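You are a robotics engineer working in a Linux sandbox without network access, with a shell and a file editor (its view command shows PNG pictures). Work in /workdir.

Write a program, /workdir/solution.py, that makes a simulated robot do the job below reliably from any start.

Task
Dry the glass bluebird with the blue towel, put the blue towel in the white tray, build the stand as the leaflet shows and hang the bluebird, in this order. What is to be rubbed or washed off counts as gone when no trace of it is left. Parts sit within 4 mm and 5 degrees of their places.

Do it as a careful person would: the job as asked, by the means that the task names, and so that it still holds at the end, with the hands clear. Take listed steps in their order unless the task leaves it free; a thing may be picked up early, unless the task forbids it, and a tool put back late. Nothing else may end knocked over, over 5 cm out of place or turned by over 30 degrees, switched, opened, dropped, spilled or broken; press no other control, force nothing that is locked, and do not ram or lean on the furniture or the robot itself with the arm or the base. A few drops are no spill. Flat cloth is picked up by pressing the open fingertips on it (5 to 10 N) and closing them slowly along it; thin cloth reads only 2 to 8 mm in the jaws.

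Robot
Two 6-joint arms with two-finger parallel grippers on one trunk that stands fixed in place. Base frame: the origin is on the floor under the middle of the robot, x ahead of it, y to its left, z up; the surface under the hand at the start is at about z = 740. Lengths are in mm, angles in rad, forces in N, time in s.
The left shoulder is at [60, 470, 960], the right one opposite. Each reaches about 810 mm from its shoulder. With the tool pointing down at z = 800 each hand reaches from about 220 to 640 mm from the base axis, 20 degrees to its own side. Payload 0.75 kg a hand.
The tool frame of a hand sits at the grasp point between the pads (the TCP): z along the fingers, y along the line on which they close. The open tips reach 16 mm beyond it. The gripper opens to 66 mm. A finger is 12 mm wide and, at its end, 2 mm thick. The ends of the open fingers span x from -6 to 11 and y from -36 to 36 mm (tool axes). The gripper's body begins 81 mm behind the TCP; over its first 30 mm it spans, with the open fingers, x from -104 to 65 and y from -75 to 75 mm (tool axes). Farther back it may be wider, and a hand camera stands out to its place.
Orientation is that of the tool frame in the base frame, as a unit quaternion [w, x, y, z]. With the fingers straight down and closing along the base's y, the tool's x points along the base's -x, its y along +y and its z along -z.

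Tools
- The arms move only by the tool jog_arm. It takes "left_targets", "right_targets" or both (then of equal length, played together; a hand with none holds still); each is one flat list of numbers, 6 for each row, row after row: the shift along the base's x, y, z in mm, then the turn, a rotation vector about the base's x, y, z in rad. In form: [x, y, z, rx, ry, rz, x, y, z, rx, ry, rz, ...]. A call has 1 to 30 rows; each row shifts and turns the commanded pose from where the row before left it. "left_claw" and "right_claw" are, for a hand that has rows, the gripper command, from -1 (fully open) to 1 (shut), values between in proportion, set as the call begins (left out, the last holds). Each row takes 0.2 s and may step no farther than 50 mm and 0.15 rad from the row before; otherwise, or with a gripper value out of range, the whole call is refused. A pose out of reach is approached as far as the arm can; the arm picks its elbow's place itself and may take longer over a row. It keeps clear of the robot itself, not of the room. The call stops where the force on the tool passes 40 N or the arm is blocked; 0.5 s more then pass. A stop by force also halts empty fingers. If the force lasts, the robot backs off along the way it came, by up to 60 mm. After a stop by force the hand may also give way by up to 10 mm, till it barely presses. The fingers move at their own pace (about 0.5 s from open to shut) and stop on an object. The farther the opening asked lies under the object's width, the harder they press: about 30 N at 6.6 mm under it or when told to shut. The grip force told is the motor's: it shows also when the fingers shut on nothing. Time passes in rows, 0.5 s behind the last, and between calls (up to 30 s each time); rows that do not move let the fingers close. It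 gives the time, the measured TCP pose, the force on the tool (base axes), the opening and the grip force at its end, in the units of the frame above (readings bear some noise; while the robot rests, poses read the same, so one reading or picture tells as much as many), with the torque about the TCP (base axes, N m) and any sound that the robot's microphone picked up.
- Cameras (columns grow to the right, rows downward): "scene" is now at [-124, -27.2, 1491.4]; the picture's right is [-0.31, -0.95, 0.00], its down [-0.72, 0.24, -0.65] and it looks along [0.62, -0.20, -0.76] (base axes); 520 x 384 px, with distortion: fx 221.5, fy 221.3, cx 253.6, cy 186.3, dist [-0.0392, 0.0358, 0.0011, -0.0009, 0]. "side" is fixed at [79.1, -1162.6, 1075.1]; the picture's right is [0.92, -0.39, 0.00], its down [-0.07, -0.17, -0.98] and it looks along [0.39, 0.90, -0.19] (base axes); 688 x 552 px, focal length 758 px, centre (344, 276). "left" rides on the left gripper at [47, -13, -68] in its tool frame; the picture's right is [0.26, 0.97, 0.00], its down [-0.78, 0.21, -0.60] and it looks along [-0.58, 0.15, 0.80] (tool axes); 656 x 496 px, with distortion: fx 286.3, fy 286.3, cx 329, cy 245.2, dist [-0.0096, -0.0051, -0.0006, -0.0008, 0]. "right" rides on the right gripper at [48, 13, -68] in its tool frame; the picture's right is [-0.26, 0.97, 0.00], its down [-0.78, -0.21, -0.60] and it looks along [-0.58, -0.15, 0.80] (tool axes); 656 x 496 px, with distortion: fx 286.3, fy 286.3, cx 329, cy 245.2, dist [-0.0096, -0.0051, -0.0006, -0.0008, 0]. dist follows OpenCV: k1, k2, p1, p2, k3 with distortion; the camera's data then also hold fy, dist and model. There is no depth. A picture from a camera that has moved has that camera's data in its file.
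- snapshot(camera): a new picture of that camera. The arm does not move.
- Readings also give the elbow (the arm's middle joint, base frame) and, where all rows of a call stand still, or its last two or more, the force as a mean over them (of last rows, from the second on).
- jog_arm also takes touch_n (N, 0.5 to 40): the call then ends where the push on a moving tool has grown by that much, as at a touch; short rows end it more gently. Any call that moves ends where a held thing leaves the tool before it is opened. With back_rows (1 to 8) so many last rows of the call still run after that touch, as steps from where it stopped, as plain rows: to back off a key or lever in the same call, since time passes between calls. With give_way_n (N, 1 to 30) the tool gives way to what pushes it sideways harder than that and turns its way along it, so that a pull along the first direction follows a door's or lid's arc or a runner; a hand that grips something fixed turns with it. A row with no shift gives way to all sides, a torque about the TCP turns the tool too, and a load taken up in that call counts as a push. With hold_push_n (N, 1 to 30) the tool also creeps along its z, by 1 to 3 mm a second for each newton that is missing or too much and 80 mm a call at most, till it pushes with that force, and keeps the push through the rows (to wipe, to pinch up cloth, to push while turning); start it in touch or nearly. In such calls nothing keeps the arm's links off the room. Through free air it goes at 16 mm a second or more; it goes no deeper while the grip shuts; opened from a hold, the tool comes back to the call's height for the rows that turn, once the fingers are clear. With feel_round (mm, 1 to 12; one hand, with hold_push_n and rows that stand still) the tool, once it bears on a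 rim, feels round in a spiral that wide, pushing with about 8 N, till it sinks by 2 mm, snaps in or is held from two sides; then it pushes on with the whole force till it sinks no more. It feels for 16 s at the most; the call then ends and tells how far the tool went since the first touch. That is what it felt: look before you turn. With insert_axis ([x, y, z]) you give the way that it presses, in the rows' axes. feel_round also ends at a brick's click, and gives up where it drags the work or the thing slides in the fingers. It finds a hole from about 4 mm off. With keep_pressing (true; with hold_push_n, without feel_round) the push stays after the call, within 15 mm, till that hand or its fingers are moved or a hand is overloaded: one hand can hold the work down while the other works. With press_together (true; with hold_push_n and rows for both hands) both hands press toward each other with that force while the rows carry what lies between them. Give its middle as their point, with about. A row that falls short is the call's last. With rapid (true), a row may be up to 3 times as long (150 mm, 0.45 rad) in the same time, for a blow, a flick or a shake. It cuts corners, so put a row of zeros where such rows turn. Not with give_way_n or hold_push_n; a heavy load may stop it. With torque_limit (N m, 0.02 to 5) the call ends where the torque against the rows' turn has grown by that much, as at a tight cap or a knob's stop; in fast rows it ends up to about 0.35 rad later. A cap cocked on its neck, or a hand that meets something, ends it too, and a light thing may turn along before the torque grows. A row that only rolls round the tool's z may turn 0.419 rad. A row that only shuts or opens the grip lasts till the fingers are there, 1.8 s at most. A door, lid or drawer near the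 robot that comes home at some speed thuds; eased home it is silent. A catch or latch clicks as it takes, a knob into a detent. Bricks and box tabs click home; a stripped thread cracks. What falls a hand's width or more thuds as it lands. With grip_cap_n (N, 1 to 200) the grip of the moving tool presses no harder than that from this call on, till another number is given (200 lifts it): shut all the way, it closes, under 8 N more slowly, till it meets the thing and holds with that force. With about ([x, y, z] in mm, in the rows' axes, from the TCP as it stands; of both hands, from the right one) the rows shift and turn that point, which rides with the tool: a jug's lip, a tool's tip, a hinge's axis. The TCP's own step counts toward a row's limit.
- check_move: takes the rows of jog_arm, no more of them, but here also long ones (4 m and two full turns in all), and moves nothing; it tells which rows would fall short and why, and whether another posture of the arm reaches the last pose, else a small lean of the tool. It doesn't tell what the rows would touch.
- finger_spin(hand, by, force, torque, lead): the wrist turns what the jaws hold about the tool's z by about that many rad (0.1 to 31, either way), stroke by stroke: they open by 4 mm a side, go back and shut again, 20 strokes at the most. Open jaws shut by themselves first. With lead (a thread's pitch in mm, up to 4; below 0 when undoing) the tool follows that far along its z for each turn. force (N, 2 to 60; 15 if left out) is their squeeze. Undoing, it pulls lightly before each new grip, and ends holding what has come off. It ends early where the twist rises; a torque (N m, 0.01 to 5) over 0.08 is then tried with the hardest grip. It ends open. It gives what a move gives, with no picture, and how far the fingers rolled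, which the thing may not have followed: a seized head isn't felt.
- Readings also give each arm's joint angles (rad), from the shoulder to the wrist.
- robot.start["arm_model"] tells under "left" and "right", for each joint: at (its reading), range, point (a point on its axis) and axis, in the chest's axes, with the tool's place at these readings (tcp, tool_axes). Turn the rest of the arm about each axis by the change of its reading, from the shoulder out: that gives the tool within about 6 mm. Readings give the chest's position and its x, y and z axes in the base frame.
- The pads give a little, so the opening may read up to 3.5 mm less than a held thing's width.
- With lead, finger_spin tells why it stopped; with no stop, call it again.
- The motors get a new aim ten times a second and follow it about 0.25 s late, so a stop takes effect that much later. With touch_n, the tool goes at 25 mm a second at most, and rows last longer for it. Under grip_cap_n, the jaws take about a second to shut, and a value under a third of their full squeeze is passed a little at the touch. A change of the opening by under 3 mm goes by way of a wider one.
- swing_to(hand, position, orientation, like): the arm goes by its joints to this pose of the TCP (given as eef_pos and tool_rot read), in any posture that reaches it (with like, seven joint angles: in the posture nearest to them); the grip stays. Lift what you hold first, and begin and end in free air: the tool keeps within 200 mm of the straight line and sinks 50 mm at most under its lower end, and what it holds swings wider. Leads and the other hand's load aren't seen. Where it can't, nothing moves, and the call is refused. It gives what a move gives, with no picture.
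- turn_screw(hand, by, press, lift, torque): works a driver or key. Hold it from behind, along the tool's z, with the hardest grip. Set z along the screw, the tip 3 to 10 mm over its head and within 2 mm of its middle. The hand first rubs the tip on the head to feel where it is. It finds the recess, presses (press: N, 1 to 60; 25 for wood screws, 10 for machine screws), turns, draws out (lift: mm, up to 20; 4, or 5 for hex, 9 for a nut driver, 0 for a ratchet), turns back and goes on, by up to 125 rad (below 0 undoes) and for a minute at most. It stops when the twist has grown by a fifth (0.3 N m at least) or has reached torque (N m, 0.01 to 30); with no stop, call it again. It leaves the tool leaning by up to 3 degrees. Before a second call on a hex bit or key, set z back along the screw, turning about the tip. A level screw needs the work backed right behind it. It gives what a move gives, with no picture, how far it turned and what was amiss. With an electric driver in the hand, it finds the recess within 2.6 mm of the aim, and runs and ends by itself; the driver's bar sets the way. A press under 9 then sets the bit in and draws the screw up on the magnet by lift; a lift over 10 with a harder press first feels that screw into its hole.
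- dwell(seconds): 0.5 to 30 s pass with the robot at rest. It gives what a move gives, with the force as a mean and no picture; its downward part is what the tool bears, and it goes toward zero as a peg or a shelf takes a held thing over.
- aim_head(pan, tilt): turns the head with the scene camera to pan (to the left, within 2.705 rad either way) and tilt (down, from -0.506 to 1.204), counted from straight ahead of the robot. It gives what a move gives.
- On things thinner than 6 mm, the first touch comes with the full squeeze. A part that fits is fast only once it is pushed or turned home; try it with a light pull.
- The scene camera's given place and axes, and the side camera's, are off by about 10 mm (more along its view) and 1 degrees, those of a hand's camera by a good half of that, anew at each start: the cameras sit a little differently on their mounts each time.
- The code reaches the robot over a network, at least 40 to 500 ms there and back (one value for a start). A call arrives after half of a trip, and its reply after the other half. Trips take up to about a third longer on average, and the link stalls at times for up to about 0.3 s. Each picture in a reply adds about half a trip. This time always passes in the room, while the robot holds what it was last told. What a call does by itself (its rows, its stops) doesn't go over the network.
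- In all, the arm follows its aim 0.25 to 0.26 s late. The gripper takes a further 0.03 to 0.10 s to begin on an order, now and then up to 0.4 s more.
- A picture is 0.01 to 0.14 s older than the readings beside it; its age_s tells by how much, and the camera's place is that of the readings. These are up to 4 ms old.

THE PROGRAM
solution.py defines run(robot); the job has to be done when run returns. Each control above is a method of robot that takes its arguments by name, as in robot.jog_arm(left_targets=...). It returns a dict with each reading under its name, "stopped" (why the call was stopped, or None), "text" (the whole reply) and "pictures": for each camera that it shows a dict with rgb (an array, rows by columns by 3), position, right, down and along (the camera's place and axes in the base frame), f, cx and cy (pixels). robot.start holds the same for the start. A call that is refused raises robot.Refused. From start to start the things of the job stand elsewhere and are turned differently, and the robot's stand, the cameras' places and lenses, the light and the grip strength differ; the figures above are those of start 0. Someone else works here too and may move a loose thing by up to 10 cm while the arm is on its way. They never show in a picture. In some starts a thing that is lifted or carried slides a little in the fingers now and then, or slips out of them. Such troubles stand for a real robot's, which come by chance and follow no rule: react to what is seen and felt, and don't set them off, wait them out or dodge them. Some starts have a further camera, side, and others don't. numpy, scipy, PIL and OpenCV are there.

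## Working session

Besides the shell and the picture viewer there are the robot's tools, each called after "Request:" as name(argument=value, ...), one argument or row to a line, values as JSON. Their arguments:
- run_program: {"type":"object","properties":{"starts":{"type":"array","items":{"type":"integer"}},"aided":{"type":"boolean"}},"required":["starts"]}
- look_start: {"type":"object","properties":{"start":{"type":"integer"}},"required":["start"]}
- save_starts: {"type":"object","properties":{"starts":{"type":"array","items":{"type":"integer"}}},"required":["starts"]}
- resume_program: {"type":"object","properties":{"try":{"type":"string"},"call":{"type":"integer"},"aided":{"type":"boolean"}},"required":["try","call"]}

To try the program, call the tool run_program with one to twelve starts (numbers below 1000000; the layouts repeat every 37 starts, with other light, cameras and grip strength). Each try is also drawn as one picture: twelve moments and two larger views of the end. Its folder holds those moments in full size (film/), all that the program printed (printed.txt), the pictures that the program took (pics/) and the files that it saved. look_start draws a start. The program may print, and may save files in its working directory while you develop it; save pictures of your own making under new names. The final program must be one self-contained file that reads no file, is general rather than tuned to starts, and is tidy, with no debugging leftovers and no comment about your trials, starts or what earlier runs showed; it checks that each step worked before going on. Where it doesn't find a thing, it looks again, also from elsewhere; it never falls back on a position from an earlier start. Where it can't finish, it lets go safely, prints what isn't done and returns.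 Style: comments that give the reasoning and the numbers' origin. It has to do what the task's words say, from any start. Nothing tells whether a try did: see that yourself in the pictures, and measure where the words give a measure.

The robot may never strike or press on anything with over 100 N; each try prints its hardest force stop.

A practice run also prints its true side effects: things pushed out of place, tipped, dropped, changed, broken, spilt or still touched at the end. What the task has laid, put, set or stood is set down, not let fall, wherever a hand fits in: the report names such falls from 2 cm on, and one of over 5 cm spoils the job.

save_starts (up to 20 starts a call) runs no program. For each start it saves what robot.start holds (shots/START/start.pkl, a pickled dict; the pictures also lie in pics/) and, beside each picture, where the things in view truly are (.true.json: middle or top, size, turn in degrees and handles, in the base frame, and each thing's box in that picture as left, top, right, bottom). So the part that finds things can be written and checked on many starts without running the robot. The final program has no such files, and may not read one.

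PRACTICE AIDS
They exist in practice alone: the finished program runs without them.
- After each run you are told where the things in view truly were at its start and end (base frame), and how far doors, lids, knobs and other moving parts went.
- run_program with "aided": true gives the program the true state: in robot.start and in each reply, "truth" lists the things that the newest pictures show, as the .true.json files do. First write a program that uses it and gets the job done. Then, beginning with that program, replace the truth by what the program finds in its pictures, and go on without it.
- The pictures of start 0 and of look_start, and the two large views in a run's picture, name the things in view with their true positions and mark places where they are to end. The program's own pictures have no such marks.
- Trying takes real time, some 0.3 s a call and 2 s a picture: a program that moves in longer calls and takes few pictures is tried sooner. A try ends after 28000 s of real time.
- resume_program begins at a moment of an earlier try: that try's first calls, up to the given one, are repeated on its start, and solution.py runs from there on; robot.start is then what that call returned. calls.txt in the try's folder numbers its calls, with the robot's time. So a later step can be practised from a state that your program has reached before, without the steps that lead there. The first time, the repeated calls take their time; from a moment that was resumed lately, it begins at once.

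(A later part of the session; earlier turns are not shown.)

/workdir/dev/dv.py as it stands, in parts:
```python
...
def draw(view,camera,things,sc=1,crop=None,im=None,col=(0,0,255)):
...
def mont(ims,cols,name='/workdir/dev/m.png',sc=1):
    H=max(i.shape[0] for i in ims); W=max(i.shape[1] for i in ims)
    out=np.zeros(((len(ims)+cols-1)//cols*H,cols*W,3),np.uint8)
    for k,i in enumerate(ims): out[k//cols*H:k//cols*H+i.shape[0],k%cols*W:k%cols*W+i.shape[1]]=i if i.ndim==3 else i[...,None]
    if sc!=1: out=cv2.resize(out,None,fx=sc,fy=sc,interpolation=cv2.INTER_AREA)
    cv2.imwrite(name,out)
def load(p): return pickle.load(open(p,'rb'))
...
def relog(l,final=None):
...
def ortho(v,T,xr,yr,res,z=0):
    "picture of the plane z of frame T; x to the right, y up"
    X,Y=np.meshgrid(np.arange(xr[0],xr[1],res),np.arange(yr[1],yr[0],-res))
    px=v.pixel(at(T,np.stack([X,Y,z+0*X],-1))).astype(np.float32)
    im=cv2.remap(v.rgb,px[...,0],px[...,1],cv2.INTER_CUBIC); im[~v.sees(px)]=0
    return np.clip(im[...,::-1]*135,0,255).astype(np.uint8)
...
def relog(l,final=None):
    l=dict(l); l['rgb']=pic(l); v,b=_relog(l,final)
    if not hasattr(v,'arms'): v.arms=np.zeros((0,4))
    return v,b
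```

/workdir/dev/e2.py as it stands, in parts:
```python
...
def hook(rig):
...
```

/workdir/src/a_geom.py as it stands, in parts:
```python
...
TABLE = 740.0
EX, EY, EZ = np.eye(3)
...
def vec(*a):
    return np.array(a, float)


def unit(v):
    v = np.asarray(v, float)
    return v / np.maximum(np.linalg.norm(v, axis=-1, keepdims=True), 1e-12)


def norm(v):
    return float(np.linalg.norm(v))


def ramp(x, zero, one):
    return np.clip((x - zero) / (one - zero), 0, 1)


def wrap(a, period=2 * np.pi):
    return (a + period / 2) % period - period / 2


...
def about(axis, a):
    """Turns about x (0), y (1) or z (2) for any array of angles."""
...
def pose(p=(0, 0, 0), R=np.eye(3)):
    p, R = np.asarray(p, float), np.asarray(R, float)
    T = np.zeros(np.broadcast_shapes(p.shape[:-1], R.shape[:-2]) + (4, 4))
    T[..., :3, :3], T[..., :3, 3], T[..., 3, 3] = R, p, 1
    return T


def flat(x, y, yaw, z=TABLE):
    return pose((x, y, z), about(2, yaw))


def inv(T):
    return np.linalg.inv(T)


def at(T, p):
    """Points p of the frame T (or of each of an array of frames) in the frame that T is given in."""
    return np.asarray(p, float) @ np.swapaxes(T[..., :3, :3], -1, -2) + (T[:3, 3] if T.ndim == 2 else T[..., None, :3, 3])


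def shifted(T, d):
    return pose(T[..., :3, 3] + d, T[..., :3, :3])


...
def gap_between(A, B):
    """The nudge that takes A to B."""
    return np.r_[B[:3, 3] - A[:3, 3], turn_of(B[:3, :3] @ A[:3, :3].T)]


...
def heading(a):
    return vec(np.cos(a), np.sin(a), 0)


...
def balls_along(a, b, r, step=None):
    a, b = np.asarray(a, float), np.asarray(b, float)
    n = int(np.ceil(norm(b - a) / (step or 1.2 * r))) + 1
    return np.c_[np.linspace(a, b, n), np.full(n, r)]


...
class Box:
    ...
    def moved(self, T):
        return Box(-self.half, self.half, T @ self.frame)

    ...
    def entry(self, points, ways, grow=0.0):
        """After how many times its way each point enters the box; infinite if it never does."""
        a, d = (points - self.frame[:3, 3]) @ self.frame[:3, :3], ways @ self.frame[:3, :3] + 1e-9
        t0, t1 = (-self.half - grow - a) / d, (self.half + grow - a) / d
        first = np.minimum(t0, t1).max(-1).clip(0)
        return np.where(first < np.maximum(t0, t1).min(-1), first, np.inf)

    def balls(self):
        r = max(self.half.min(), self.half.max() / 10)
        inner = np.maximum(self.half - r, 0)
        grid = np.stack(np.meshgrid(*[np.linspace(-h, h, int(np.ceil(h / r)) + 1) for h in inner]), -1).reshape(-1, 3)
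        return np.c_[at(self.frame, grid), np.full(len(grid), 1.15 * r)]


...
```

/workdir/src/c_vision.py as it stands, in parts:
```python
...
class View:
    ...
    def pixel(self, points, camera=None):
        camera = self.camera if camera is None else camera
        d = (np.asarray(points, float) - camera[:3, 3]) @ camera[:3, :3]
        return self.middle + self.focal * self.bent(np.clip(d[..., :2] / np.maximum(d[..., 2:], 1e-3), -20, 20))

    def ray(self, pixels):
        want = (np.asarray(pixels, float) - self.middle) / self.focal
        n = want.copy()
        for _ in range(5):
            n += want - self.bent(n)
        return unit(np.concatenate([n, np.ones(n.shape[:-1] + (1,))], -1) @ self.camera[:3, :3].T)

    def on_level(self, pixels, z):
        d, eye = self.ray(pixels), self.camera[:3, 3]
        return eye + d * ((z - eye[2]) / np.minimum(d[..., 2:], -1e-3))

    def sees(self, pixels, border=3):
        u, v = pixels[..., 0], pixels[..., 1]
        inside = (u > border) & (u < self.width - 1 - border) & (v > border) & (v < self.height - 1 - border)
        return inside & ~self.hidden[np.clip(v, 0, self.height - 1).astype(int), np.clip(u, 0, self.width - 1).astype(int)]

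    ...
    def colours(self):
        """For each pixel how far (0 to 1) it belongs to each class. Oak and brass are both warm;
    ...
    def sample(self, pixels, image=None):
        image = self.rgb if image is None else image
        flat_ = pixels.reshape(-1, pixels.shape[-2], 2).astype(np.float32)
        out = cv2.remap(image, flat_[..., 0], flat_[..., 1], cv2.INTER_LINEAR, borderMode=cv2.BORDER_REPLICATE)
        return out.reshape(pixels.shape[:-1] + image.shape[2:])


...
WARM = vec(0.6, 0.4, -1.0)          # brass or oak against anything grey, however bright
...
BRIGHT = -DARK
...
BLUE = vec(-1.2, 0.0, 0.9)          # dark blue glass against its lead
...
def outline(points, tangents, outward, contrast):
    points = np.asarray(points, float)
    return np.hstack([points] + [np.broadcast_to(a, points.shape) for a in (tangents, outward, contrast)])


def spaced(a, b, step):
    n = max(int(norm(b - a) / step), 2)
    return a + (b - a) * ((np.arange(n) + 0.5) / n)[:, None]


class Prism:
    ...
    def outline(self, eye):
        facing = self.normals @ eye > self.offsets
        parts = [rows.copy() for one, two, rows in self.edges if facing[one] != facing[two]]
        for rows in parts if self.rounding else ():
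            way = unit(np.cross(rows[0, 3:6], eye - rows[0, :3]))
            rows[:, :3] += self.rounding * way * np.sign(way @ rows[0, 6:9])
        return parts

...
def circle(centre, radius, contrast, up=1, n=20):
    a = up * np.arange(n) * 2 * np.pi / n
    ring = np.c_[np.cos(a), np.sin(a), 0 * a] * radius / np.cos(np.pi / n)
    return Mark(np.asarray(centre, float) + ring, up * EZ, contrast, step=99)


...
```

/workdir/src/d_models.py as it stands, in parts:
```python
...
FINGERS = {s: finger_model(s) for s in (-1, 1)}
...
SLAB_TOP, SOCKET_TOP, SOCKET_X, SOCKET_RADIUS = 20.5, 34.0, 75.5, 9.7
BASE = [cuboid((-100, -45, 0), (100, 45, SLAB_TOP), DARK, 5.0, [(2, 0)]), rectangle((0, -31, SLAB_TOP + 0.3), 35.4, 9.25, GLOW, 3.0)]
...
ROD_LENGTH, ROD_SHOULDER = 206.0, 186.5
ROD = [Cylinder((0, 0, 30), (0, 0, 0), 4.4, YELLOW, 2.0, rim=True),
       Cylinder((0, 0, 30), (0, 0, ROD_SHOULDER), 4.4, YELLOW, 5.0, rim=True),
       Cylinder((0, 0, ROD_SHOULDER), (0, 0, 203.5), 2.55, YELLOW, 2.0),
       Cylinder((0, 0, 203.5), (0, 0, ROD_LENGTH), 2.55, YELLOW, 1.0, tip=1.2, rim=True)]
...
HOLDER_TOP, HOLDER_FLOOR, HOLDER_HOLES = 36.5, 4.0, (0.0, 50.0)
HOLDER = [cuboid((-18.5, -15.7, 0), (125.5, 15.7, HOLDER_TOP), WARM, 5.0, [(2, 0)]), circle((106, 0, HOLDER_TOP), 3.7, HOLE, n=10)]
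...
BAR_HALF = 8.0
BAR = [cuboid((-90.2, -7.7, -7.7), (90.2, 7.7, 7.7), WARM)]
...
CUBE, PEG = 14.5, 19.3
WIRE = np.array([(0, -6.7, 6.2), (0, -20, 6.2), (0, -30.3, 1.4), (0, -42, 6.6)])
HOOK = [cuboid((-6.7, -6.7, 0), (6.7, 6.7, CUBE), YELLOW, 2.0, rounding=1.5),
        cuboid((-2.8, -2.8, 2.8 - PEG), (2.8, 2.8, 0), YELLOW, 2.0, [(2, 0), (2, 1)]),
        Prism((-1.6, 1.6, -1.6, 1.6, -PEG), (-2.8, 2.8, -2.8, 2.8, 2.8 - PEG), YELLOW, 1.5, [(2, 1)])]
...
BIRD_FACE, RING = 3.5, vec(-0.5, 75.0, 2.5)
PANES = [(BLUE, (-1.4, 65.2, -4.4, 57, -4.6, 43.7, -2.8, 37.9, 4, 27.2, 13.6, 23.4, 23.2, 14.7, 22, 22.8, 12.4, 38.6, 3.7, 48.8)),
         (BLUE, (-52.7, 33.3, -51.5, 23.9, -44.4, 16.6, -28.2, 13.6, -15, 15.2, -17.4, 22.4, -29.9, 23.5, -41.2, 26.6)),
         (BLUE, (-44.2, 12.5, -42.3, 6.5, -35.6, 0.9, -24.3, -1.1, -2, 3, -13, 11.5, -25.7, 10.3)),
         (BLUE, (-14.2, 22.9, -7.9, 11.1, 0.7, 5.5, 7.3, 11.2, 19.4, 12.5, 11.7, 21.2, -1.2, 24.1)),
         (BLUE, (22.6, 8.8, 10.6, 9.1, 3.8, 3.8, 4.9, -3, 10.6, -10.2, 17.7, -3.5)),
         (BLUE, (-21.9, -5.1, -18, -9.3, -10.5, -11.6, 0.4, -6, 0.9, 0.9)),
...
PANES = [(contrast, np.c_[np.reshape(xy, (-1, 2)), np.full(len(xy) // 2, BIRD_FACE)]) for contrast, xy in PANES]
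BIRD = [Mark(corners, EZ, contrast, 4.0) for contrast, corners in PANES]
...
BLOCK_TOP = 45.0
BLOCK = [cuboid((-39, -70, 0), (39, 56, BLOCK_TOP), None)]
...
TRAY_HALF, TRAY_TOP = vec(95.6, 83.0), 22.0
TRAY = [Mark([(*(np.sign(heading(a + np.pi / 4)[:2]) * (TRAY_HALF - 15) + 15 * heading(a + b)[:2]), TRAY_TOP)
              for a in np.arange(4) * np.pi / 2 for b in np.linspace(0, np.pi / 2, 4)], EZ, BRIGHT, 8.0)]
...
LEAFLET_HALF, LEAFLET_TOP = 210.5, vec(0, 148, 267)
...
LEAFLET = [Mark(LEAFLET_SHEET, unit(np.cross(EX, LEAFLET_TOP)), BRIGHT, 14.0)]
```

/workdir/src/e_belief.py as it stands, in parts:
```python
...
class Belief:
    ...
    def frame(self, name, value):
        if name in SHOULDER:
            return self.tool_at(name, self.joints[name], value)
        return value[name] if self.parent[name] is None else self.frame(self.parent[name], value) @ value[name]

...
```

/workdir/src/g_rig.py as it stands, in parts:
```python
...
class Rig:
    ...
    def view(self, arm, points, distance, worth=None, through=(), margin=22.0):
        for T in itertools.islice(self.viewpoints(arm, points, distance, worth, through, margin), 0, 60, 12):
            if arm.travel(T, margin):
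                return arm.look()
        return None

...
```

```bash
cd /workdir && cp -r src /workdir/dev/src_old && cat > src/d_things.py <<'E'


# ----------------------------------------------------------------------------------------------
# How the things can be held. A grasp is the tool's pose in the thing's frame.
# ----------------------------------------------------------------------------------------------
PAD_X = 3.5         # the middle of the pads, along the tool's x


def degrees(*a):
    return np.radians(np.arange(*a))


def leaning(tilt, toward, down=-EZ):
    return np.cos(tilt) * down + np.sin(tilt) * toward


class Grasps:
    """Each entry: the point between the pads, the line on which they close, the way the fingers
    point, how far the tips reach past that point, the thing's width there, and a cost. That gives
    two holds. With slants the open hand may also come askew, which reaches farther; the pads then
    square the thing up as they close. poses are all ways to come, hold tells what each leads to."""

    def __init__(self, entries, slants=(), play=16.0):
        holds, about_holds, poses, about_poses = [], [], [], []
        for point, closing, way, depth, width, cost in entries:
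            for y in (unit(closing), -unit(closing)):
                R = np.column_stack([np.cross(y, way), y, way])
                for lean, twist, back in ((0, 0, 0), *slants):
                    S = R @ about(0, lean) @ about(2, twist)
                    slant = np.hypot(lean, twist)
                    poses.append(pose(point - S @ (PAD_X, 0, 16 - depth + back), S))
                    about_poses.append((len(holds), slant, cost + (1.5 + 3 * slant + 0.3 * back if slant else 0)))
                holds.append(poses[-1 - len(slants)])
                about_holds.append((width, cost))
        self.holds, self.poses, self.play = np.array(holds), np.array(poses), play
        self.widths, self.hold_costs = np.array(about_holds).T
        hold, self.slants, self.costs = np.array(about_poses).T
        self.hold = hold.astype(int)


SLANTS = [(*np.radians((lean, twist)), back) for lean in (-26, -13, 0, 13, 26) for twist in (-20, 0, 20) for back in (0, 2.5) if lean or twist]


def rod_grasps():
    """A little above the middle; the shallow ones are for a rod that lies on the table."""
    return Grasps([(vec(0, 0, 110), heading(a + np.pi / 2), leaning(tilt, heading(a)), depth, 9.5, 0.4 * abs(tilt - 1.3) + cost)
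                   for a in degrees(0, 360, 15) for tilt, depth, cost in
                   [(tilt, 10, 0) for tilt in degrees(45, 106, 15)] + [(tilt, 3.5 - 5.5 * abs(np.cos(tilt)), 1.5) for tilt in degrees(60, 106, 15)]])


def bar_grasps():
    return Grasps([(vec(x, 0, 0), np.cross(down, EX), leaning(tilt, EX, down), 4.5 - 1.5 * abs(tilt), 15.6, 0.5 * abs(tilt) + abs(x) / 60 + abs(down[1]))
                   for tilt in degrees(-60, 61, 12) for x in (-40, 0, 40) for down in (EZ, -EZ, EY, -EY)], SLANTS)


def hook_grasps():
    """By the cube's two free sides; else by its front and back, with the tips stopping 2.5 mm short
    of the wire's axis; else, only to move it, by the peg."""
    sides = [(vec(0, 0, 8), EX, leaning(tilt, EY), 4, 13.6, 0.3 * abs(tilt)) for tilt in degrees(-180, 180, 12)]
    front = [(WIRE[0] * EZ, EY, leaning(tilt, EX), -2.5, 13.6, 0.8 + 0.25 * (10 - abs(6.7 * np.sin(tilt)) - abs(1.05 + 7.25 * np.cos(tilt))))
             for tilt in degrees(-180, 180, 12)]
    peg = [(vec(0, 0, -11), closing, leaning(tilt, np.cross(closing, EZ), EZ), 3, 5.8, 1.5) for closing in (EX, EY) for tilt in degrees(-90, 91, 30)]
    return Grasps(sides + front + peg, SLANTS, 14.0)


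def bird_grasps():
    """Across the tail's root: one pad in the notch behind it (x = -7), one on the belly (x = 36.5)."""
    return Grasps([(vec(14.7, -29, 2.5), EX, leaning(tilt, EY), 1.5 - 2 * abs(tilt), 43.5, 2 * abs(tilt)) for tilt in degrees(-30, 31, 10)], play=10.0)


def base_grasps():
    """The slab is too wide for the jaws, so the base is held by a socket; the tips stay 2.5 mm off the slab."""
    return Grasps([(vec(x, 0, 29), heading(a + np.pi / 2), leaning(tilt, heading(a)), (6 - 5 * np.sin(tilt)) / np.cos(tilt), 2 * SOCKET_RADIUS, 0.5 * tilt)
                   for x in (-SOCKET_X, SOCKET_X) for a in degrees(0, 360, 15) for tilt in degrees(0, 46, 15)])


def towel_grasps():
    """In its middle. The lower corner of a leaning fingertip is the one that meets the cloth."""
    return Grasps([(vec(0, 0, 5 * np.sin(tilt)), heading(a + np.pi / 2), leaning(tilt, heading(a)), 0, 2, 1.5 * tilt + 0.2 * abs(np.sin(a)))
                   for a in degrees(0, 360, 15) for tilt in degrees(0, 41, 10)], play=64.0)


# ----------------------------------------------------------------------------------------------
# What the things look like from afar: groups of points that should show a colour class, or not
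# ----------------------------------------------------------------------------------------------
def grid(xs, ys, z):
    return np.array([(x, y, z) for x in xs for y in ys], float)


def border(x0, x1, y0, y1, z, step):
    corners = np.array([(x0, y0, z), (x1, y0, z), (x1, y1, z), (x0, y1, z)], float)
    return np.vstack([spaced(a, b, step) for a, b in zip(corners, np.roll(corners, -1, 0))])


def ring(centre, radius, n):
    return np.array([centre + radius * heading(a) for a in np.arange(n) * 2 * np.pi / n])


def pane_middles(contrast):
    return np.array([0.35 * corners[k] + 0.65 * corners.mean(0) for c, corners in PANES if c is contrast for k in (0, len(corners) // 2)])


def on_sheet(points):
    return at(SHEET_FRAME, points[:, [0, 2, 1]])


SHEET_FRAME = pose(R=about(0, -np.arctan2(LEAFLET_TOP[1], LEAFLET_TOP[2])))
LOOKS = {
    "base": [("warm", grid(range(-28, 29, 14), (-35, -27), SLAB_TOP)), ("dark", border(-92, 92, -17, 38, SLAB_TOP, 22)),
             ("warm", np.vstack([ring(vec(x, 0, SOCKET_TOP), 7, 6) for x in (-SOCKET_X, SOCKET_X)])),
             ("not dark", border(-116, 116, -61, 61, 10, 24))],
    "upright": [("brass", spaced(vec(0, 0, 0), vec(0, 0, ROD_LENGTH), 10)),
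                ("not brass", np.vstack([spaced(vec(0, y, 0), vec(0, y, ROD_LENGTH), 30) for y in (-13, 13)]))],
    "holder": [("warm", border(-13, 120, -9, 9, 30, 16)), ("not warm", border(-38, 145, -36, 36, 18, 20)),
               *[("warm", spaced(vec(x, 0, 60), vec(x, 0, 180), 15)) for x in HOLDER_HOLES]],
    "bar": [("warm", border(-86, 86, -4, 4, 4, 12)), ("not warm", border(-103, 103, -21, 21, 0, 14))],
    "cube": [("brass", np.vstack([np.zeros(3), ring(0, 4.5, 6)])), ("not brass", ring(0, 19, 14))],
    "bird": [("navy", pane_middles(BLUE)), ("warm", pane_middles(WARM)), ("not dark", pane_middles(BRIGHT)),
             ("not navy", border(-62, 56, -90, 78, BIRD_FACE, 24))],
    "tray": [("white", grid(range(-75, 76, 25), range(-60, 61, 24), 5)), ("not white", border(-108, 108, -96, 96, 12, 22))],
    "leaflet": [("white", on_sheet(border(-200, 200, 12, 290, 0, 25))), ("not white", grid(range(-200, 201, 20), (-14,), 0)),
                *[("not white", grid((x,), range(-5, 36, 10), 0)) for x in (-228, 228)],
                ("not white", on_sheet(grid((105, 135, 165), (45, 70), 0)))],
}


class Kind:
    """rests: the ways it may lie on the table. twins: the poses that look much the same from afar."""

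    def __init__(self, edges=(), solids=(), grasps=None, rests=(np.eye(4),), twins=()):
        self.edges, self.solids, self.grasps, self.rests, self.twins = edges, solids, grasps, np.array(rests), (np.eye(4), *twins)
        self.balls = np.vstack([np.zeros((0, 4))] + [box.balls() for box in solids])
        self.corners = np.vstack([np.zeros((0, 3))] + [at(box.frame, box.half * list(itertools.product((-1, 1), repeat=3))) for box in solids])


# The hook lies as an arch on its peg and wire (leaning by 32 degrees), on a side, on its back or on its head.
HOOK_RESTS = [pose((0, 0, 16.8), about(0, 0.56)), pose((0, 0, 6.9), about(1, np.pi / 2)), pose((0, 0, 6.9), about(1, -np.pi / 2)),
              pose((0, 0, 6.9), about(0, -np.pi / 2)), pose((0, 0, CUBE), about(0, np.pi))]
KINDS = {
    "base": Kind(BASE, [Box((-100, -45, 0), (100, 45, SLAB_TOP)), Box((-36, -41, 19), (36, -21, 21))]
                 + [Box((x - 9.7, -9.7, SLAB_TOP), (x + 9.7, 9.7, SOCKET_TOP)) for x in (-SOCKET_X, SOCKET_X)], base_grasps()),
    "upright": Kind(ROD, [Box((-4.5, -4.5, z), (4.5, 4.5, z + ROD_LENGTH / 2)) for z in (0, ROD_LENGTH / 2)], rod_grasps(),
                    [pose((-ROD_LENGTH / 2, 0, 4.7), about(1, np.pi / 2))], [pose((0, 0, ROD_LENGTH), about(0, np.pi))]),
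    "holder": Kind(HOLDER, [Box((-19, -16, 0), (126, 16, HOLDER_TOP))]),
    "bar": Kind(BAR, [Box((x, -8, -8), (x + 90, 8, 8)) for x in (-90, 0)], bar_grasps(), [pose((0, 0, BAR_HALF))], [pose(R=about(0, np.pi / 2))]),
    "hook": Kind(HOOK, [Box((-6.7, -6.7, 0), (6.7, 6.7, CUBE)), Box((-3, -3, -PEG), (3, 3, 0)), Box((-1.5, -43, 0), (1.5, -6.7, 7.5))],
                 hook_grasps(), HOOK_RESTS),
    "bird": Kind(BIRD, [Box((-53, -12, 0), (47, 36, 5)), Box((-8, 36, 0), (22, 66, 5)), Box((-7, 66, 1), (6, 82, 4)),
                        Box((-3, -46, 0), (33, -12, 5)), Box((-25, -82, 0), (33, -46, 5))], bird_grasps(), [pose((0, 0, BLOCK_TOP)), np.eye(4)]),
    "block": Kind(BLOCK, [Box((-39, -70, 0), (39, 56, BLOCK_TOP))]),
    "tray": Kind(TRAY, [Box((*-TRAY_HALF, 0), (*TRAY_HALF, TRAY_TOP + 2))], twins=[pose(R=about(2, np.pi / 2))]),
    "towel": Kind((), [Box((-75, -85, 0), (75, 85, 25))], towel_grasps()),
    "leaflet": Kind(LEAFLET, [Box((-LEAFLET_HALF, -3, 0), (LEAFLET_HALF, 60, norm(LEAFLET_TOP)), SHEET_FRAME)]),
}
KINDS.update({"finger%+d" % s: Kind(FINGERS[s]) for s in (-1, 1)})


def kind_of(name):
    return KINDS[name.split()[-1]]
E
cat > src/d_things_search.py <<'E'


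# ----------------------------------------------------------------------------------------------
# Searching pictures for a thing, with no guess of where it is
# ----------------------------------------------------------------------------------------------
def on_table(p):
    """The part of the table that the arms can work on."""
    return (p[..., 0] > 190) & (p[..., 0] < 900) & (p[..., 1] > -850) & (p[..., 1] < 560)


def climb(poses, score, steps, rng, keep=60):
    """Random hill climbing from the best of the poses; steps gives each round's spread."""
    values = score(poses)
    for spread in steps:
        best = np.argsort(-values)[:keep]
        poses, values, keep = poses[best], values[best], max(8, int(0.8 * keep))
        d = rng.normal(size=(600 // len(best), len(best), 6)) * spread
        tried = pose(poses[:, :3, 3] + d[..., :3], about(2, d[..., 5]) @ about(1, d[..., 4]) @ about(0, d[..., 3]) @ poses[:, :3, :3])
        tried = np.concatenate([poses[None], tried])
        values = score(tried.reshape(-1, 4, 4)).reshape(len(tried), -1)
        poses, values = tried[values.argmax(0), np.arange(len(best))], values.max(0)
    return poses[values.argmax()], float(values.max())


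class Sight:
    """A view together with the depth at which known things and the other arm cover it."""

    def __init__(self, view, boxes):
        self.view, self.eye = view, view.camera[:3, 3]
        rays = view.ray(np.mgrid[1.5:view.width:4, 1.5:view.height:4].T)
        depth = np.min([np.full(rays.shape[:2], 1e4)] + [box.entry(self.eye, rays, 3.0) for box in boxes], 0)
        for *centre, radius in view.arms:
            along = rays @ (centre - self.eye)
            depth[(along > 0) & (norm(centre - self.eye) ** 2 - along ** 2 < radius ** 2)] = 0
        self.depth = np.where(view.hidden, 0, cv2.resize(depth, (view.width, view.height), interpolation=cv2.INTER_NEAREST))
        self.depth[[0, -1]] = self.depth[:, [0, -1]] = 0

    def read(self, points, image, behind=20.0):
        """The image at the points, and whether these are in sight. What is known hides a point
        unless it lies more than behind past it, for there the colour is that thing's own."""
        u, v = np.moveaxis(np.clip(self.view.pixel(points) + 0.5, 0, (self.view.width - 1, self.view.height - 1)).astype(int), -1, 0)
        return image[v, u], self.depth[v, u] > np.linalg.norm(points - self.eye, axis=-1) + behind

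    def trust(self, points):
        """Flat and far views mislead: things overlap in them, and an error of the camera weighs more."""
        line = self.eye - points
        far = np.linalg.norm(line, axis=-1)
        return ramp(line[..., 2] / far, 0.25, 0.7) * ramp(far, 900, 350)

    @functools.cached_property
    def off_brass(self):
        """How many pixels each pixel lies outside (below 0: inside) the brass, glints filled in."""
        brass = ndimage.binary_fill_holes(cv2.GaussianBlur(self.view.colours["brass"], (0, 0), 0.7) > 0.42)
        return np.where(brass, 0.5 - ndimage.distance_transform_edt(brass), ndimage.distance_transform_edt(~brass) - 0.5)

    def hook_misfit(self, cube, rng):
        """A function of hook poses: by how many mm, on average, the hook sticks out of the brass
        and the brass about the cube out of the hook."""
        scale = (cube - self.eye) @ self.view.camera[:3, 2] / self.view.focal[0]
        pixels = np.argwhere((self.off_brass < 0) & (self.depth > norm(cube - self.eye) + 30))[:, ::-1]
        pixels = pixels[np.linalg.norm(pixels - self.view.pixel(cube), axis=1) * scale < 55]
        pixels = rng.permutation(pixels)[:70].astype(np.float32)

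        def misfit(poses):
            centres = at(poses, HOOK_BALLS[:, :3])
            off, seen = self.read(centres, self.off_brass, 0)
            out = np.where(seen, np.clip(off * scale + 0.8 * HOOK_BALLS[:, 3], 0, 8), 1.5).mean(1)
            if not len(pixels):
                return out + 8
            apart = np.linalg.norm(self.view.pixel(centres).astype(np.float32)[:, None] - pixels[:, None], axis=-1)
            return out + np.clip((apart * scale - HOOK_BALLS[:, 3]).min(-1), 0, 6).mean(1)
        return misfit


def colour_at(sights, colour, points, trusts, unseen=0.45):
    """How far the points show a colour class, as a mean over the views that see them."""
    total, weight = 0.03 * unseen, 0.03
    for sight, trust in zip(sights, trusts):
        values, seen = sight.read(points, sight.view.colours[colour.split()[-1]], 0 if colour == "brass" else 20)
        total, weight = total + trust * seen * (1 - values if colour.startswith("not") else values), weight + trust * seen
    return total / weight


def likeness(sights, looks, poses):
    """From 0 to 1; a geometric mean, so that each group of points must agree."""
    trusts = [sight.trust(at(poses, looks[0][1].mean(0)[None]) * (1, 1, 0) + TABLE * EZ) for sight in sights]
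    return np.exp(np.mean([np.log(0.03 + colour_at(sights, colour, at(poses, points), trusts).mean(-1)) for colour, points in looks], 0)) - 0.03


def search(sights, looks, rests, rng, allowed=on_table):
    """The likeliest pose and its likeness. Each guess puts a point of the first group on a pixel
    of its colour."""
    (colour, points), guesses = looks[0], []
    for sight in sights:
        pixels, n = np.argwhere((sight.view.colours[colour] > 0.5) & (sight.depth > 0))[:, ::-1], 1000 + 4000 // len(sights)
        spots = sight.view.on_level(pixels, TABLE + at(rests[0], points)[:, 2].mean())
        # Far pixels cover more of the table, so they are drawn more often.
        chance = sight.trust(spots) * allowed(spots) * sight.read(spots, sight.depth, 0)[1] * ((spots - sight.eye) ** 2).sum(1)
        if chance.any():
            guess = pose(R=about(2, rng.uniform(-np.pi, np.pi, n))) @ rests[rng.integers(len(rests), size=n)]
            offsets = at(guess, points)[np.arange(n), rng.integers(len(points), size=n)]
            spots = sight.view.on_level(rng.choice(pixels, n, p=chance / chance.sum()), TABLE + offsets[:, 2:])
            guesses.append(shifted(guess, spots - offsets))
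    if not guesses:
        return None, 0.0
    size = np.linalg.norm(points - points.mean(0), axis=1).max() + 40
    middle = pose(np.vstack([p for _, p in looks]).mean(0))       # turn about the middle
    best, value = climb(np.vstack(guesses) @ middle, lambda T: likeness(sights, looks, T @ inv(middle)) * allowed(T[:, :3, 3]),
                        [s * size / 120 * vec(1, 1, 0, 0, 0, 1.3 / size) for s in (14, 12, 10, 8, 6, 5, 4, 3, 2, 1.5)], rng)
    return best @ inv(middle), value


def find_cube(sights, rng, allowed):
    """The middle of the hook's cube, which may lie on the table or lean on something, and its likeness."""
    T, value = search(sights, LOOKS["cube"], pose(np.outer((15, 7, 11, 19, 23, 28, 34), EZ)), rng, allowed)
    return (None if T is None else T[:3, 3]), value


# About the middle of its cube.
HOOK_MIDDLE = pose((0, 0, CUBE / 2))
HOOK_BALLS = np.vstack([[(0, 0, CUBE / 2, 7)], [(x, y, CUBE / 2 + z, 3.5) for x in (-3.6, 3.6) for y in (-3.6, 3.6) for z in (-4, 4)],
                        balls_along((0, 0, -3), (0, 0, -16.5), 3.0), *[balls_along(a, b, 1.2, 4.5)[1:] for a, b in zip(WIRE, WIRE[1:])]])
HOOK_BALLS[:, 2] -= CUBE / 2


def find_hook(sights, cube, rng):
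    """The pose in which the hook best explains the brass in close views, and its misfit. It may
    lie, stand or lean in any way, so all turns are tried."""
    misfits = [sight.hook_misfit(cube, rng) for sight in sights]

    def score(poses):
        sunk = np.clip(TABLE - 1.5 - (at(poses, HOOK_BALLS[:, :3])[..., 2] - HOOK_BALLS[:, 3]).min(1), 0, None)
        return -sum(misfit(poses) for misfit in misfits) / len(misfits) - 0.1 * sunk

    best, value = climb(pose(cube + 1.5 * rng.normal(size=(3000, 3)), Rotation.random(3000, rng).as_matrix()), score,
                        [s * vec(1, 1, 1, 0.08, 0.08, 0.08) for s in (3, 2.5, 2.5, 2, 2, 1.5, 1.5, 1, 1, 0.7, 0.7, 0.5, 0.4, 0.3)], rng)
    return best @ inv(HOOK_MIDDLE), -value


def find_towel(sights, step=4):
    """The pose of the largest light blue patch (y along its longer side) and the patch's outline.
    A patch that runs out of sight has no known middle and does not count."""
    cells = np.mgrid[190:900:step, -700:560:step, TABLE + 10:TABLE + 11].T[0]
    trusts = [sight.trust(cells) for sight in sights]
    blue, open_ = (colour_at(sights, "blue", cells, trusts, unseen) for unseen in (0, 1))
    labels, count = ndimage.label(ndimage.binary_opening(ndimage.binary_closing(blue > 0.4, iterations=2), iterations=2))
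    if not count:
        return None
    patch = labels == 1 + np.argmax(np.bincount(labels.ravel())[1:])
    rim = ndimage.binary_dilation(patch, iterations=3) & ~patch
    if patch.sum() * step ** 2 < 60 * 80 or np.mean((open_ - blue)[rim] > 0.5) > 0.3:
        return None
    middle, (width, length), angle = cv2.minAreaRect(cells[patch][:, :2].astype(np.float32))
    return flat(*(cells[patch][:, :2].mean(0) + middle) / 2, np.radians(angle + 90 * (width > length))), cells[patch]


def glints(view, T, step=0.4):
    """For each pane of the bird at T its brightest small spot, in units of the table's brightness;
    NaN where the pane is out of sight. Dry glass is even, while each bead of water glints."""
    plane = np.mgrid[-60:55:step, -90:75:step, BIRD_FACE:BIRD_FACE + 1].T[0]
    pixels = view.pixel(at(T, plane))
    face = cv2.GaussianBlur(view.sample(pixels), (0, 0), 0.3 / step)
    spots = cv2.morphologyEx(face, cv2.MORPH_TOPHAT, cv2.getStructuringElement(cv2.MORPH_ELLIPSE, (9, 9))).mean(-1)
    peaks, seen, out = spots == ndimage.maximum_filter(spots, 5), view.sees(pixels, 8), []
    for _, corners in PANES:
        pane = cv2.fillPoly(np.zeros(spots.shape, np.uint8), [np.round((corners[:, :2] - plane[0, 0, :2]) / step).astype(np.int32)], 1)
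        inner = cv2.distanceTransform(pane, cv2.DIST_L2, 5) * step > 2.0        # clear of the bright lead
        out.append((spots * peaks)[inner & seen].max() if seen[inner].mean() > 0.8 else np.nan)
    return np.array(out)
E
cat > dev/ts.py <<'E'
exec(open('/workdir/dev/dv.py').read())
import time,json
rng=np.random.default_rng(0); np.set_printoptions(precision=0); ims=[]
for d in sorted(glob.glob('runs/015_*')):
    L=load(d+'/log.pkl'); fin=L[-1]['value']; V=[]; H=[]; t0=time.time()
    for i,l in enumerate(L):
        if l['name'] not in('survey','hook') or not l['fits']: continue
        v,b=relog(l); v.rgb=np.minimum(v.rgb,v.rgb.max((0,1)).min()); v.camera=l['fits'][0]['camera']; (V if l['name']=='survey' else H).append(v)
    boxes=[bx.moved(fin['base']) for bx in KINDS['base'].solids]; print(d[-2:],end=' ')
    for k in ('leaflet','holder','bird','tray','bar'):
        S=[Sight(v,boxes) for v in V]; T,sc=search(S,LOOKS[k],KINDS[k].rests,rng); g=gap_between(fin[k],T)
        print('%s %.2f e%.0f/%.0f'%(k[:4],sc,norm(g[:3]),57*wrap(g[5],np.pi)),end='  ')
        if k=='leaflet': fin[k]=T; ims.append(draw(V[-3],V[-3].camera,[(LEAFLET,T)]))
        for n in {'holder':['holder','first upright','second upright'],'bird':['bird','block']}.get(k,[k]): boxes+=[bx.moved(fin[n]) for bx in kind_of(n).solids]
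    cov=[bx.moved(fin[n]) for n in ('first upright','second upright','bird','block','leaflet') for bx in kind_of(n).solids]+[bx.moved(fin['base']) for bx in KINDS['base'].solids[1:]]
    S=[Sight(v,cov) for v in V]; r=find_towel(S); print('tow',None if r is None else (gap_between(fin['towel'],r[0])*vec(1,1,1,1,1,57))[[0,1,5]],end=' ')
    c,sc=find_cube(S,rng,on_table); print('cube %.2f'%sc,c-at(fin['hook'],(0,0,7)),end=' ')
    S=[Sight(v,cov) for v in H[:2]]; c0=at(fin['hook'],(0,0,7)); c,sc=find_cube(S,rng,lambda p:np.linalg.norm(p-c0,axis=-1)<70); T,m=find_hook(S,c,rng); g=gap_between(fin['hook'],T)
    print('close %.2f m%.1f e%.0f/%.0f'%(sc,m,norm(g[:3]),57*norm(g[3:])),'%.0fs'%(time.time()-t0))
mont(ims,4,sc=.5)
E
python3 dev/ts.py
```

```text
37 leaf 0.93 e99/-5  hold 0.96 e4/-0  bird 0.95 e1/0  tray 0.91 e5/-1  bar 0.96 e4/-3  tow [ -2.   1. 179.] cube 0.97 [-23.  -6. -18.] close 0.98 m1.9 e26/99 6s
39 leaf 0.89 e285/35  hold 0.98 e5/1  bird 0.95 e3/1  tray 0.92 e11/89  bar 0.85 e4/5  tow [ -0.   0. 179.] cube 0.96 [-208.  239.   25.] close 0.54 m7.0 e37/43 5s
44 leaf 0.91 e51/9  hold 0.97 e3/-0  bird 0.93 e3/2  tray 0.93 e7/-1  bar 0.96 e1/0  tow [ -1.   1. 179.] cube 0.98 [ 4. -1. -6.] close 0.97 m0.2 e5/122 6s
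47 leaf 0.93 e58/-0  hold 0.97 e3/4  bird 0.89 e3/2  tray 0.95 e2/0  bar 0.97 e3/-1  tow [ -2.   0. 179.] cube 0.98 [-5.  4.  9.] close 0.96 m1.3 e8/23 6s
51 leaf 0.89 e127/5  hold 0.94 e4/5  bird 0.88 e3/3  tray 0.96 e3/1  bar 0.99 e2/-1  tow [ -3.   0. 179.] cube 0.96 [-5. -0.  6.] close 0.99 m0.3 e3/2 6s
56 leaf 0.92 e96/11  hold 0.95 e1/0  bird 0.90 e2/0  tray 0.94 e5/0  bar 0.97 e5/-0  tow [ -1.   1. 179.] cube 0.96 [-212.  378.   -7.] close 0.99 m0.2 e26/139 6s
57 leaf 0.89 e275/21  hold 0.95 e4/0  bird 0.89 e1/1  tray 0.94 e13/88  bar 0.97 e4/2  tow [-0.  0.  0.] cube 0.96 [ 1. -1.  3.] close 0.99 m0.2 e2/2 7s
58 leaf 0.93 e71/9  hold 0.96 e2/-1  bird 0.89 e4/2  tray 0.95 e7/-1  bar 0.99 e3/-0  tow [ -3.  -0. 179.] cube 0.98 [ 1. -3.  1.] close 0.99 m0.1 e2/2 6s
61 leaf 0.94 e57/-7  hold 0.98 e2/2  bird 0.91 e2/1  tray 0.94 e15/-1  bar 0.99 e4/-0  tow [ -2.   0. 179.] cube 0.99 [ 1.  3. -2.] close 0.98 m0.3 e3/1 6s
63 leaf 0.92 e7/-3  hold 0.95 e2/-4  bird 0.92 e3/1  tray 0.97 e4/0  bar 0.98 e2/-1  tow [  1.   1. 179.] cube 0.97 [ 1. -5. -2.] close 0.99 m0.4 e3/2 7s
68 leaf 0.88 e71/6  hold 0.95 e4/1  bird 0.88 e3/2  tray 0.89 e8/1  bar 0.99 e2/0  tow [ -3.   0. 179.] cube 0.97 [-3. -3.  3.] close 0.99 m0.9 e2/3 7s
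70 leaf 0.93 e106/11  hold 0.97 e3/5  bird 0.93 e3/2  tray 0.94 e3/0  bar 0.97 e2/1  tow [ -1.   0. 179.] cube 0.96 [-23. 295.  -8.] close 0.84 m0.9 e28/132 7s
```

View /workdir/dev/m.png

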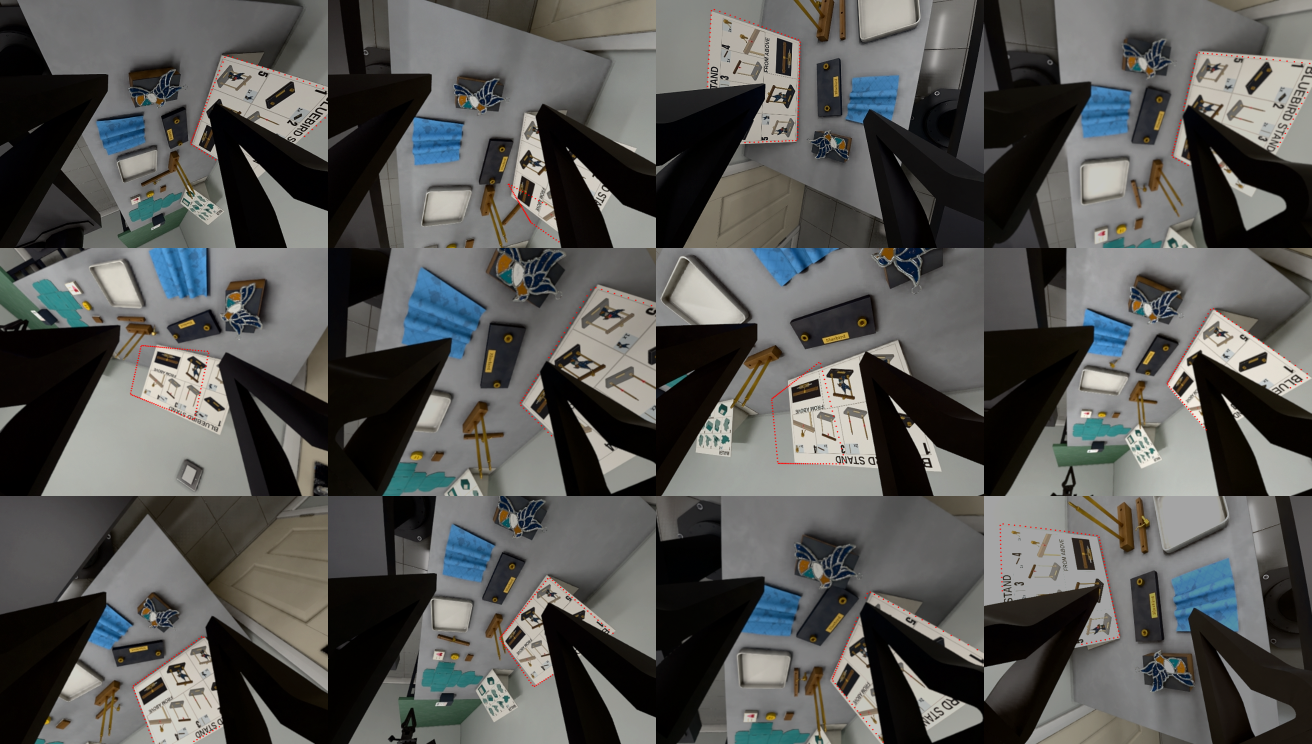

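```bash
cd /workdir && cat > dev/t.py <<'E'
exec(open('/workdir/dev/dv.py').read())
rng=np.random.default_rng(0); ims=[]
for d in ('runs/015_start44','runs/015_start63'):
    L=load(d+'/log.pkl'); V=[]
    for i,l in enumerate(L):
        if l['name']!='survey' or not l['fits']: continue
        v,b=relog(l); v.rgb=np.minimum(v.rgb,v.rgb.max((0,1)).min()); v.camera=l['fits'][0]['camera']; V.append(v)
    T,sc=search([Sight(v,[]) for v in V],LOOKS['leaflet'],KINDS['leaflet'].rests,rng)
    F=T@SHEET_FRAME@pose(R=about(0,np.pi/2))
    o=np.array([ortho(v,F,(-240,240),(-20,330),.7) for v in (V[4],V[6],V[3])]); ims.append(grid(np.where(o[0].any(-1,keepdims=True),o[0],o[1]),(-240,240),(-20,330),.7,25))
mont(ims,2)
E
python3 dev/t.py
```

```text
(no output)
```

View /workdir/dev/m.png

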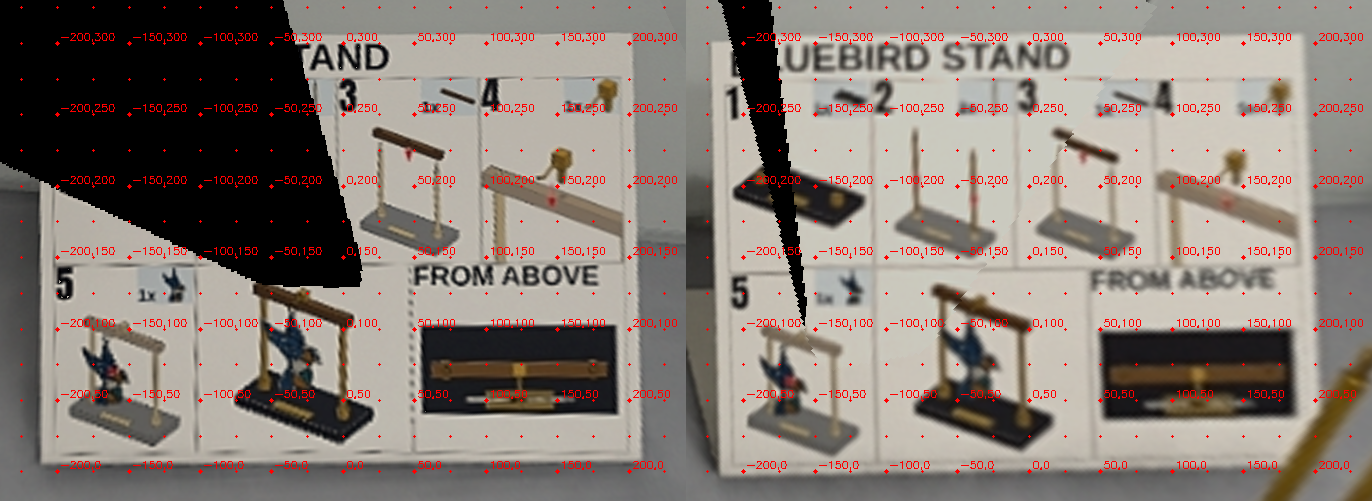

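```bash
cd /workdir && python3 - <<'E'
import re
s=open('src/d_things.py').read()
a=s.index('    "leaflet": [("white"'); b=s.index('}\n\n\nclass Kind')
s=s[:a]+'''    "leaflet": [("dark", on_sheet(grid(range(70, 181, 22), (50, 92), 0))), ("dark", on_sheet(spaced(vec(-68, 54, 0), vec(10, 34, 0), 12))),
                ("white", on_sheet(border(-195, 195, 14, 285, 0, 25))), ("white", on_sheet(grid((-98, 34), range(20, 121, 20), 0))),
                ("not white", np.vstack([grid(range(-200, 201, 40), (-18,), 0), grid((-232, 232), range(-5, 36, 10), 0)]))],
'''+s[b:]
open('src/d_things.py','w').write(s)
s=open('dev/ts.py').read()
s=s.replace("print('cube %.2f'%sc,c-at(fin['hook'],(0,0,7)),end=' ')","print('cube %.2f'%sc,c-at(fin['hook'],(0,0,7)),end=' ')\n    if norm(c-at(fin['hook'],(0,0,7)))>40:\n        for s in sorted(S,key=lambda s:-s.trust(c)*s.read(c,s.depth,0)[1])[:2]: u=s.view.pixel(c).astype(int); ims.append(cv2.circle(draw(s.view,s.view.camera,[]),tuple(map(int,u)),20,(0,0,255),2))")
open('dev/ts.py','w').write(s)
E
python3 dev/ts.py | cut -c1-24,100-
```

```text
37 leaf 0.87 e89/-2  hol1. 179.] cube 0.97 [-23.  -6. -18.] close 0.98 m1.9 e26/99 9s
39 leaf 0.86 e30/9  hold 179.] cube 0.98 [-7. -1. 14.] close 0.97 m0.4 e2/2 7s
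44 leaf 0.90 e54/10  hol. 179.] cube 0.98 [ 3.  0. -6.] close 0.97 m0.1 e5/123 7s
47 leaf 0.86 e64/1  hold 179.] cube 0.98 [-5.  4.  9.] close 0.96 m1.3 e11/27 7s
51 leaf 0.89 e38/-4  hol 179.] cube 0.96 [-3.  2.  6.] close 0.99 m0.2 e2/3 7s
56 leaf 0.86 e97/13  hol. 179.] cube 0.96 [-211.  377.   -7.] close 0.99 m0.2 e27/139 7s
57 leaf 0.84 e50/5  hold 0.] cube 0.96 [0. 1. 9.] close 0.99 m0.2 e2/2 7s
58 leaf 0.87 e67/10  hol 179.] cube 0.99 [ 2. -0.  1.] close 0.99 m0.1 e1/1 7s
61 leaf 0.86 e66/-7  hol0. 179.] cube 0.99 [ 1.  3. -2.] close 0.98 m0.3 e3/2 7s
63 leaf 0.85 e13/1  hold 179.] cube 0.97 [ 1. -6. -2.] close 0.99 m0.4 e3/2 7s
68 leaf 0.83 e69/5  hold79.] cube 0.98 [-3. -2.  3.] close 0.99 m1.1 e3/3 7s
70 leaf 0.86 e115/14  ho 179.] cube 0.96 [-24. 248.  -8.] close 0.84 m0.8 e28/131 7s
```

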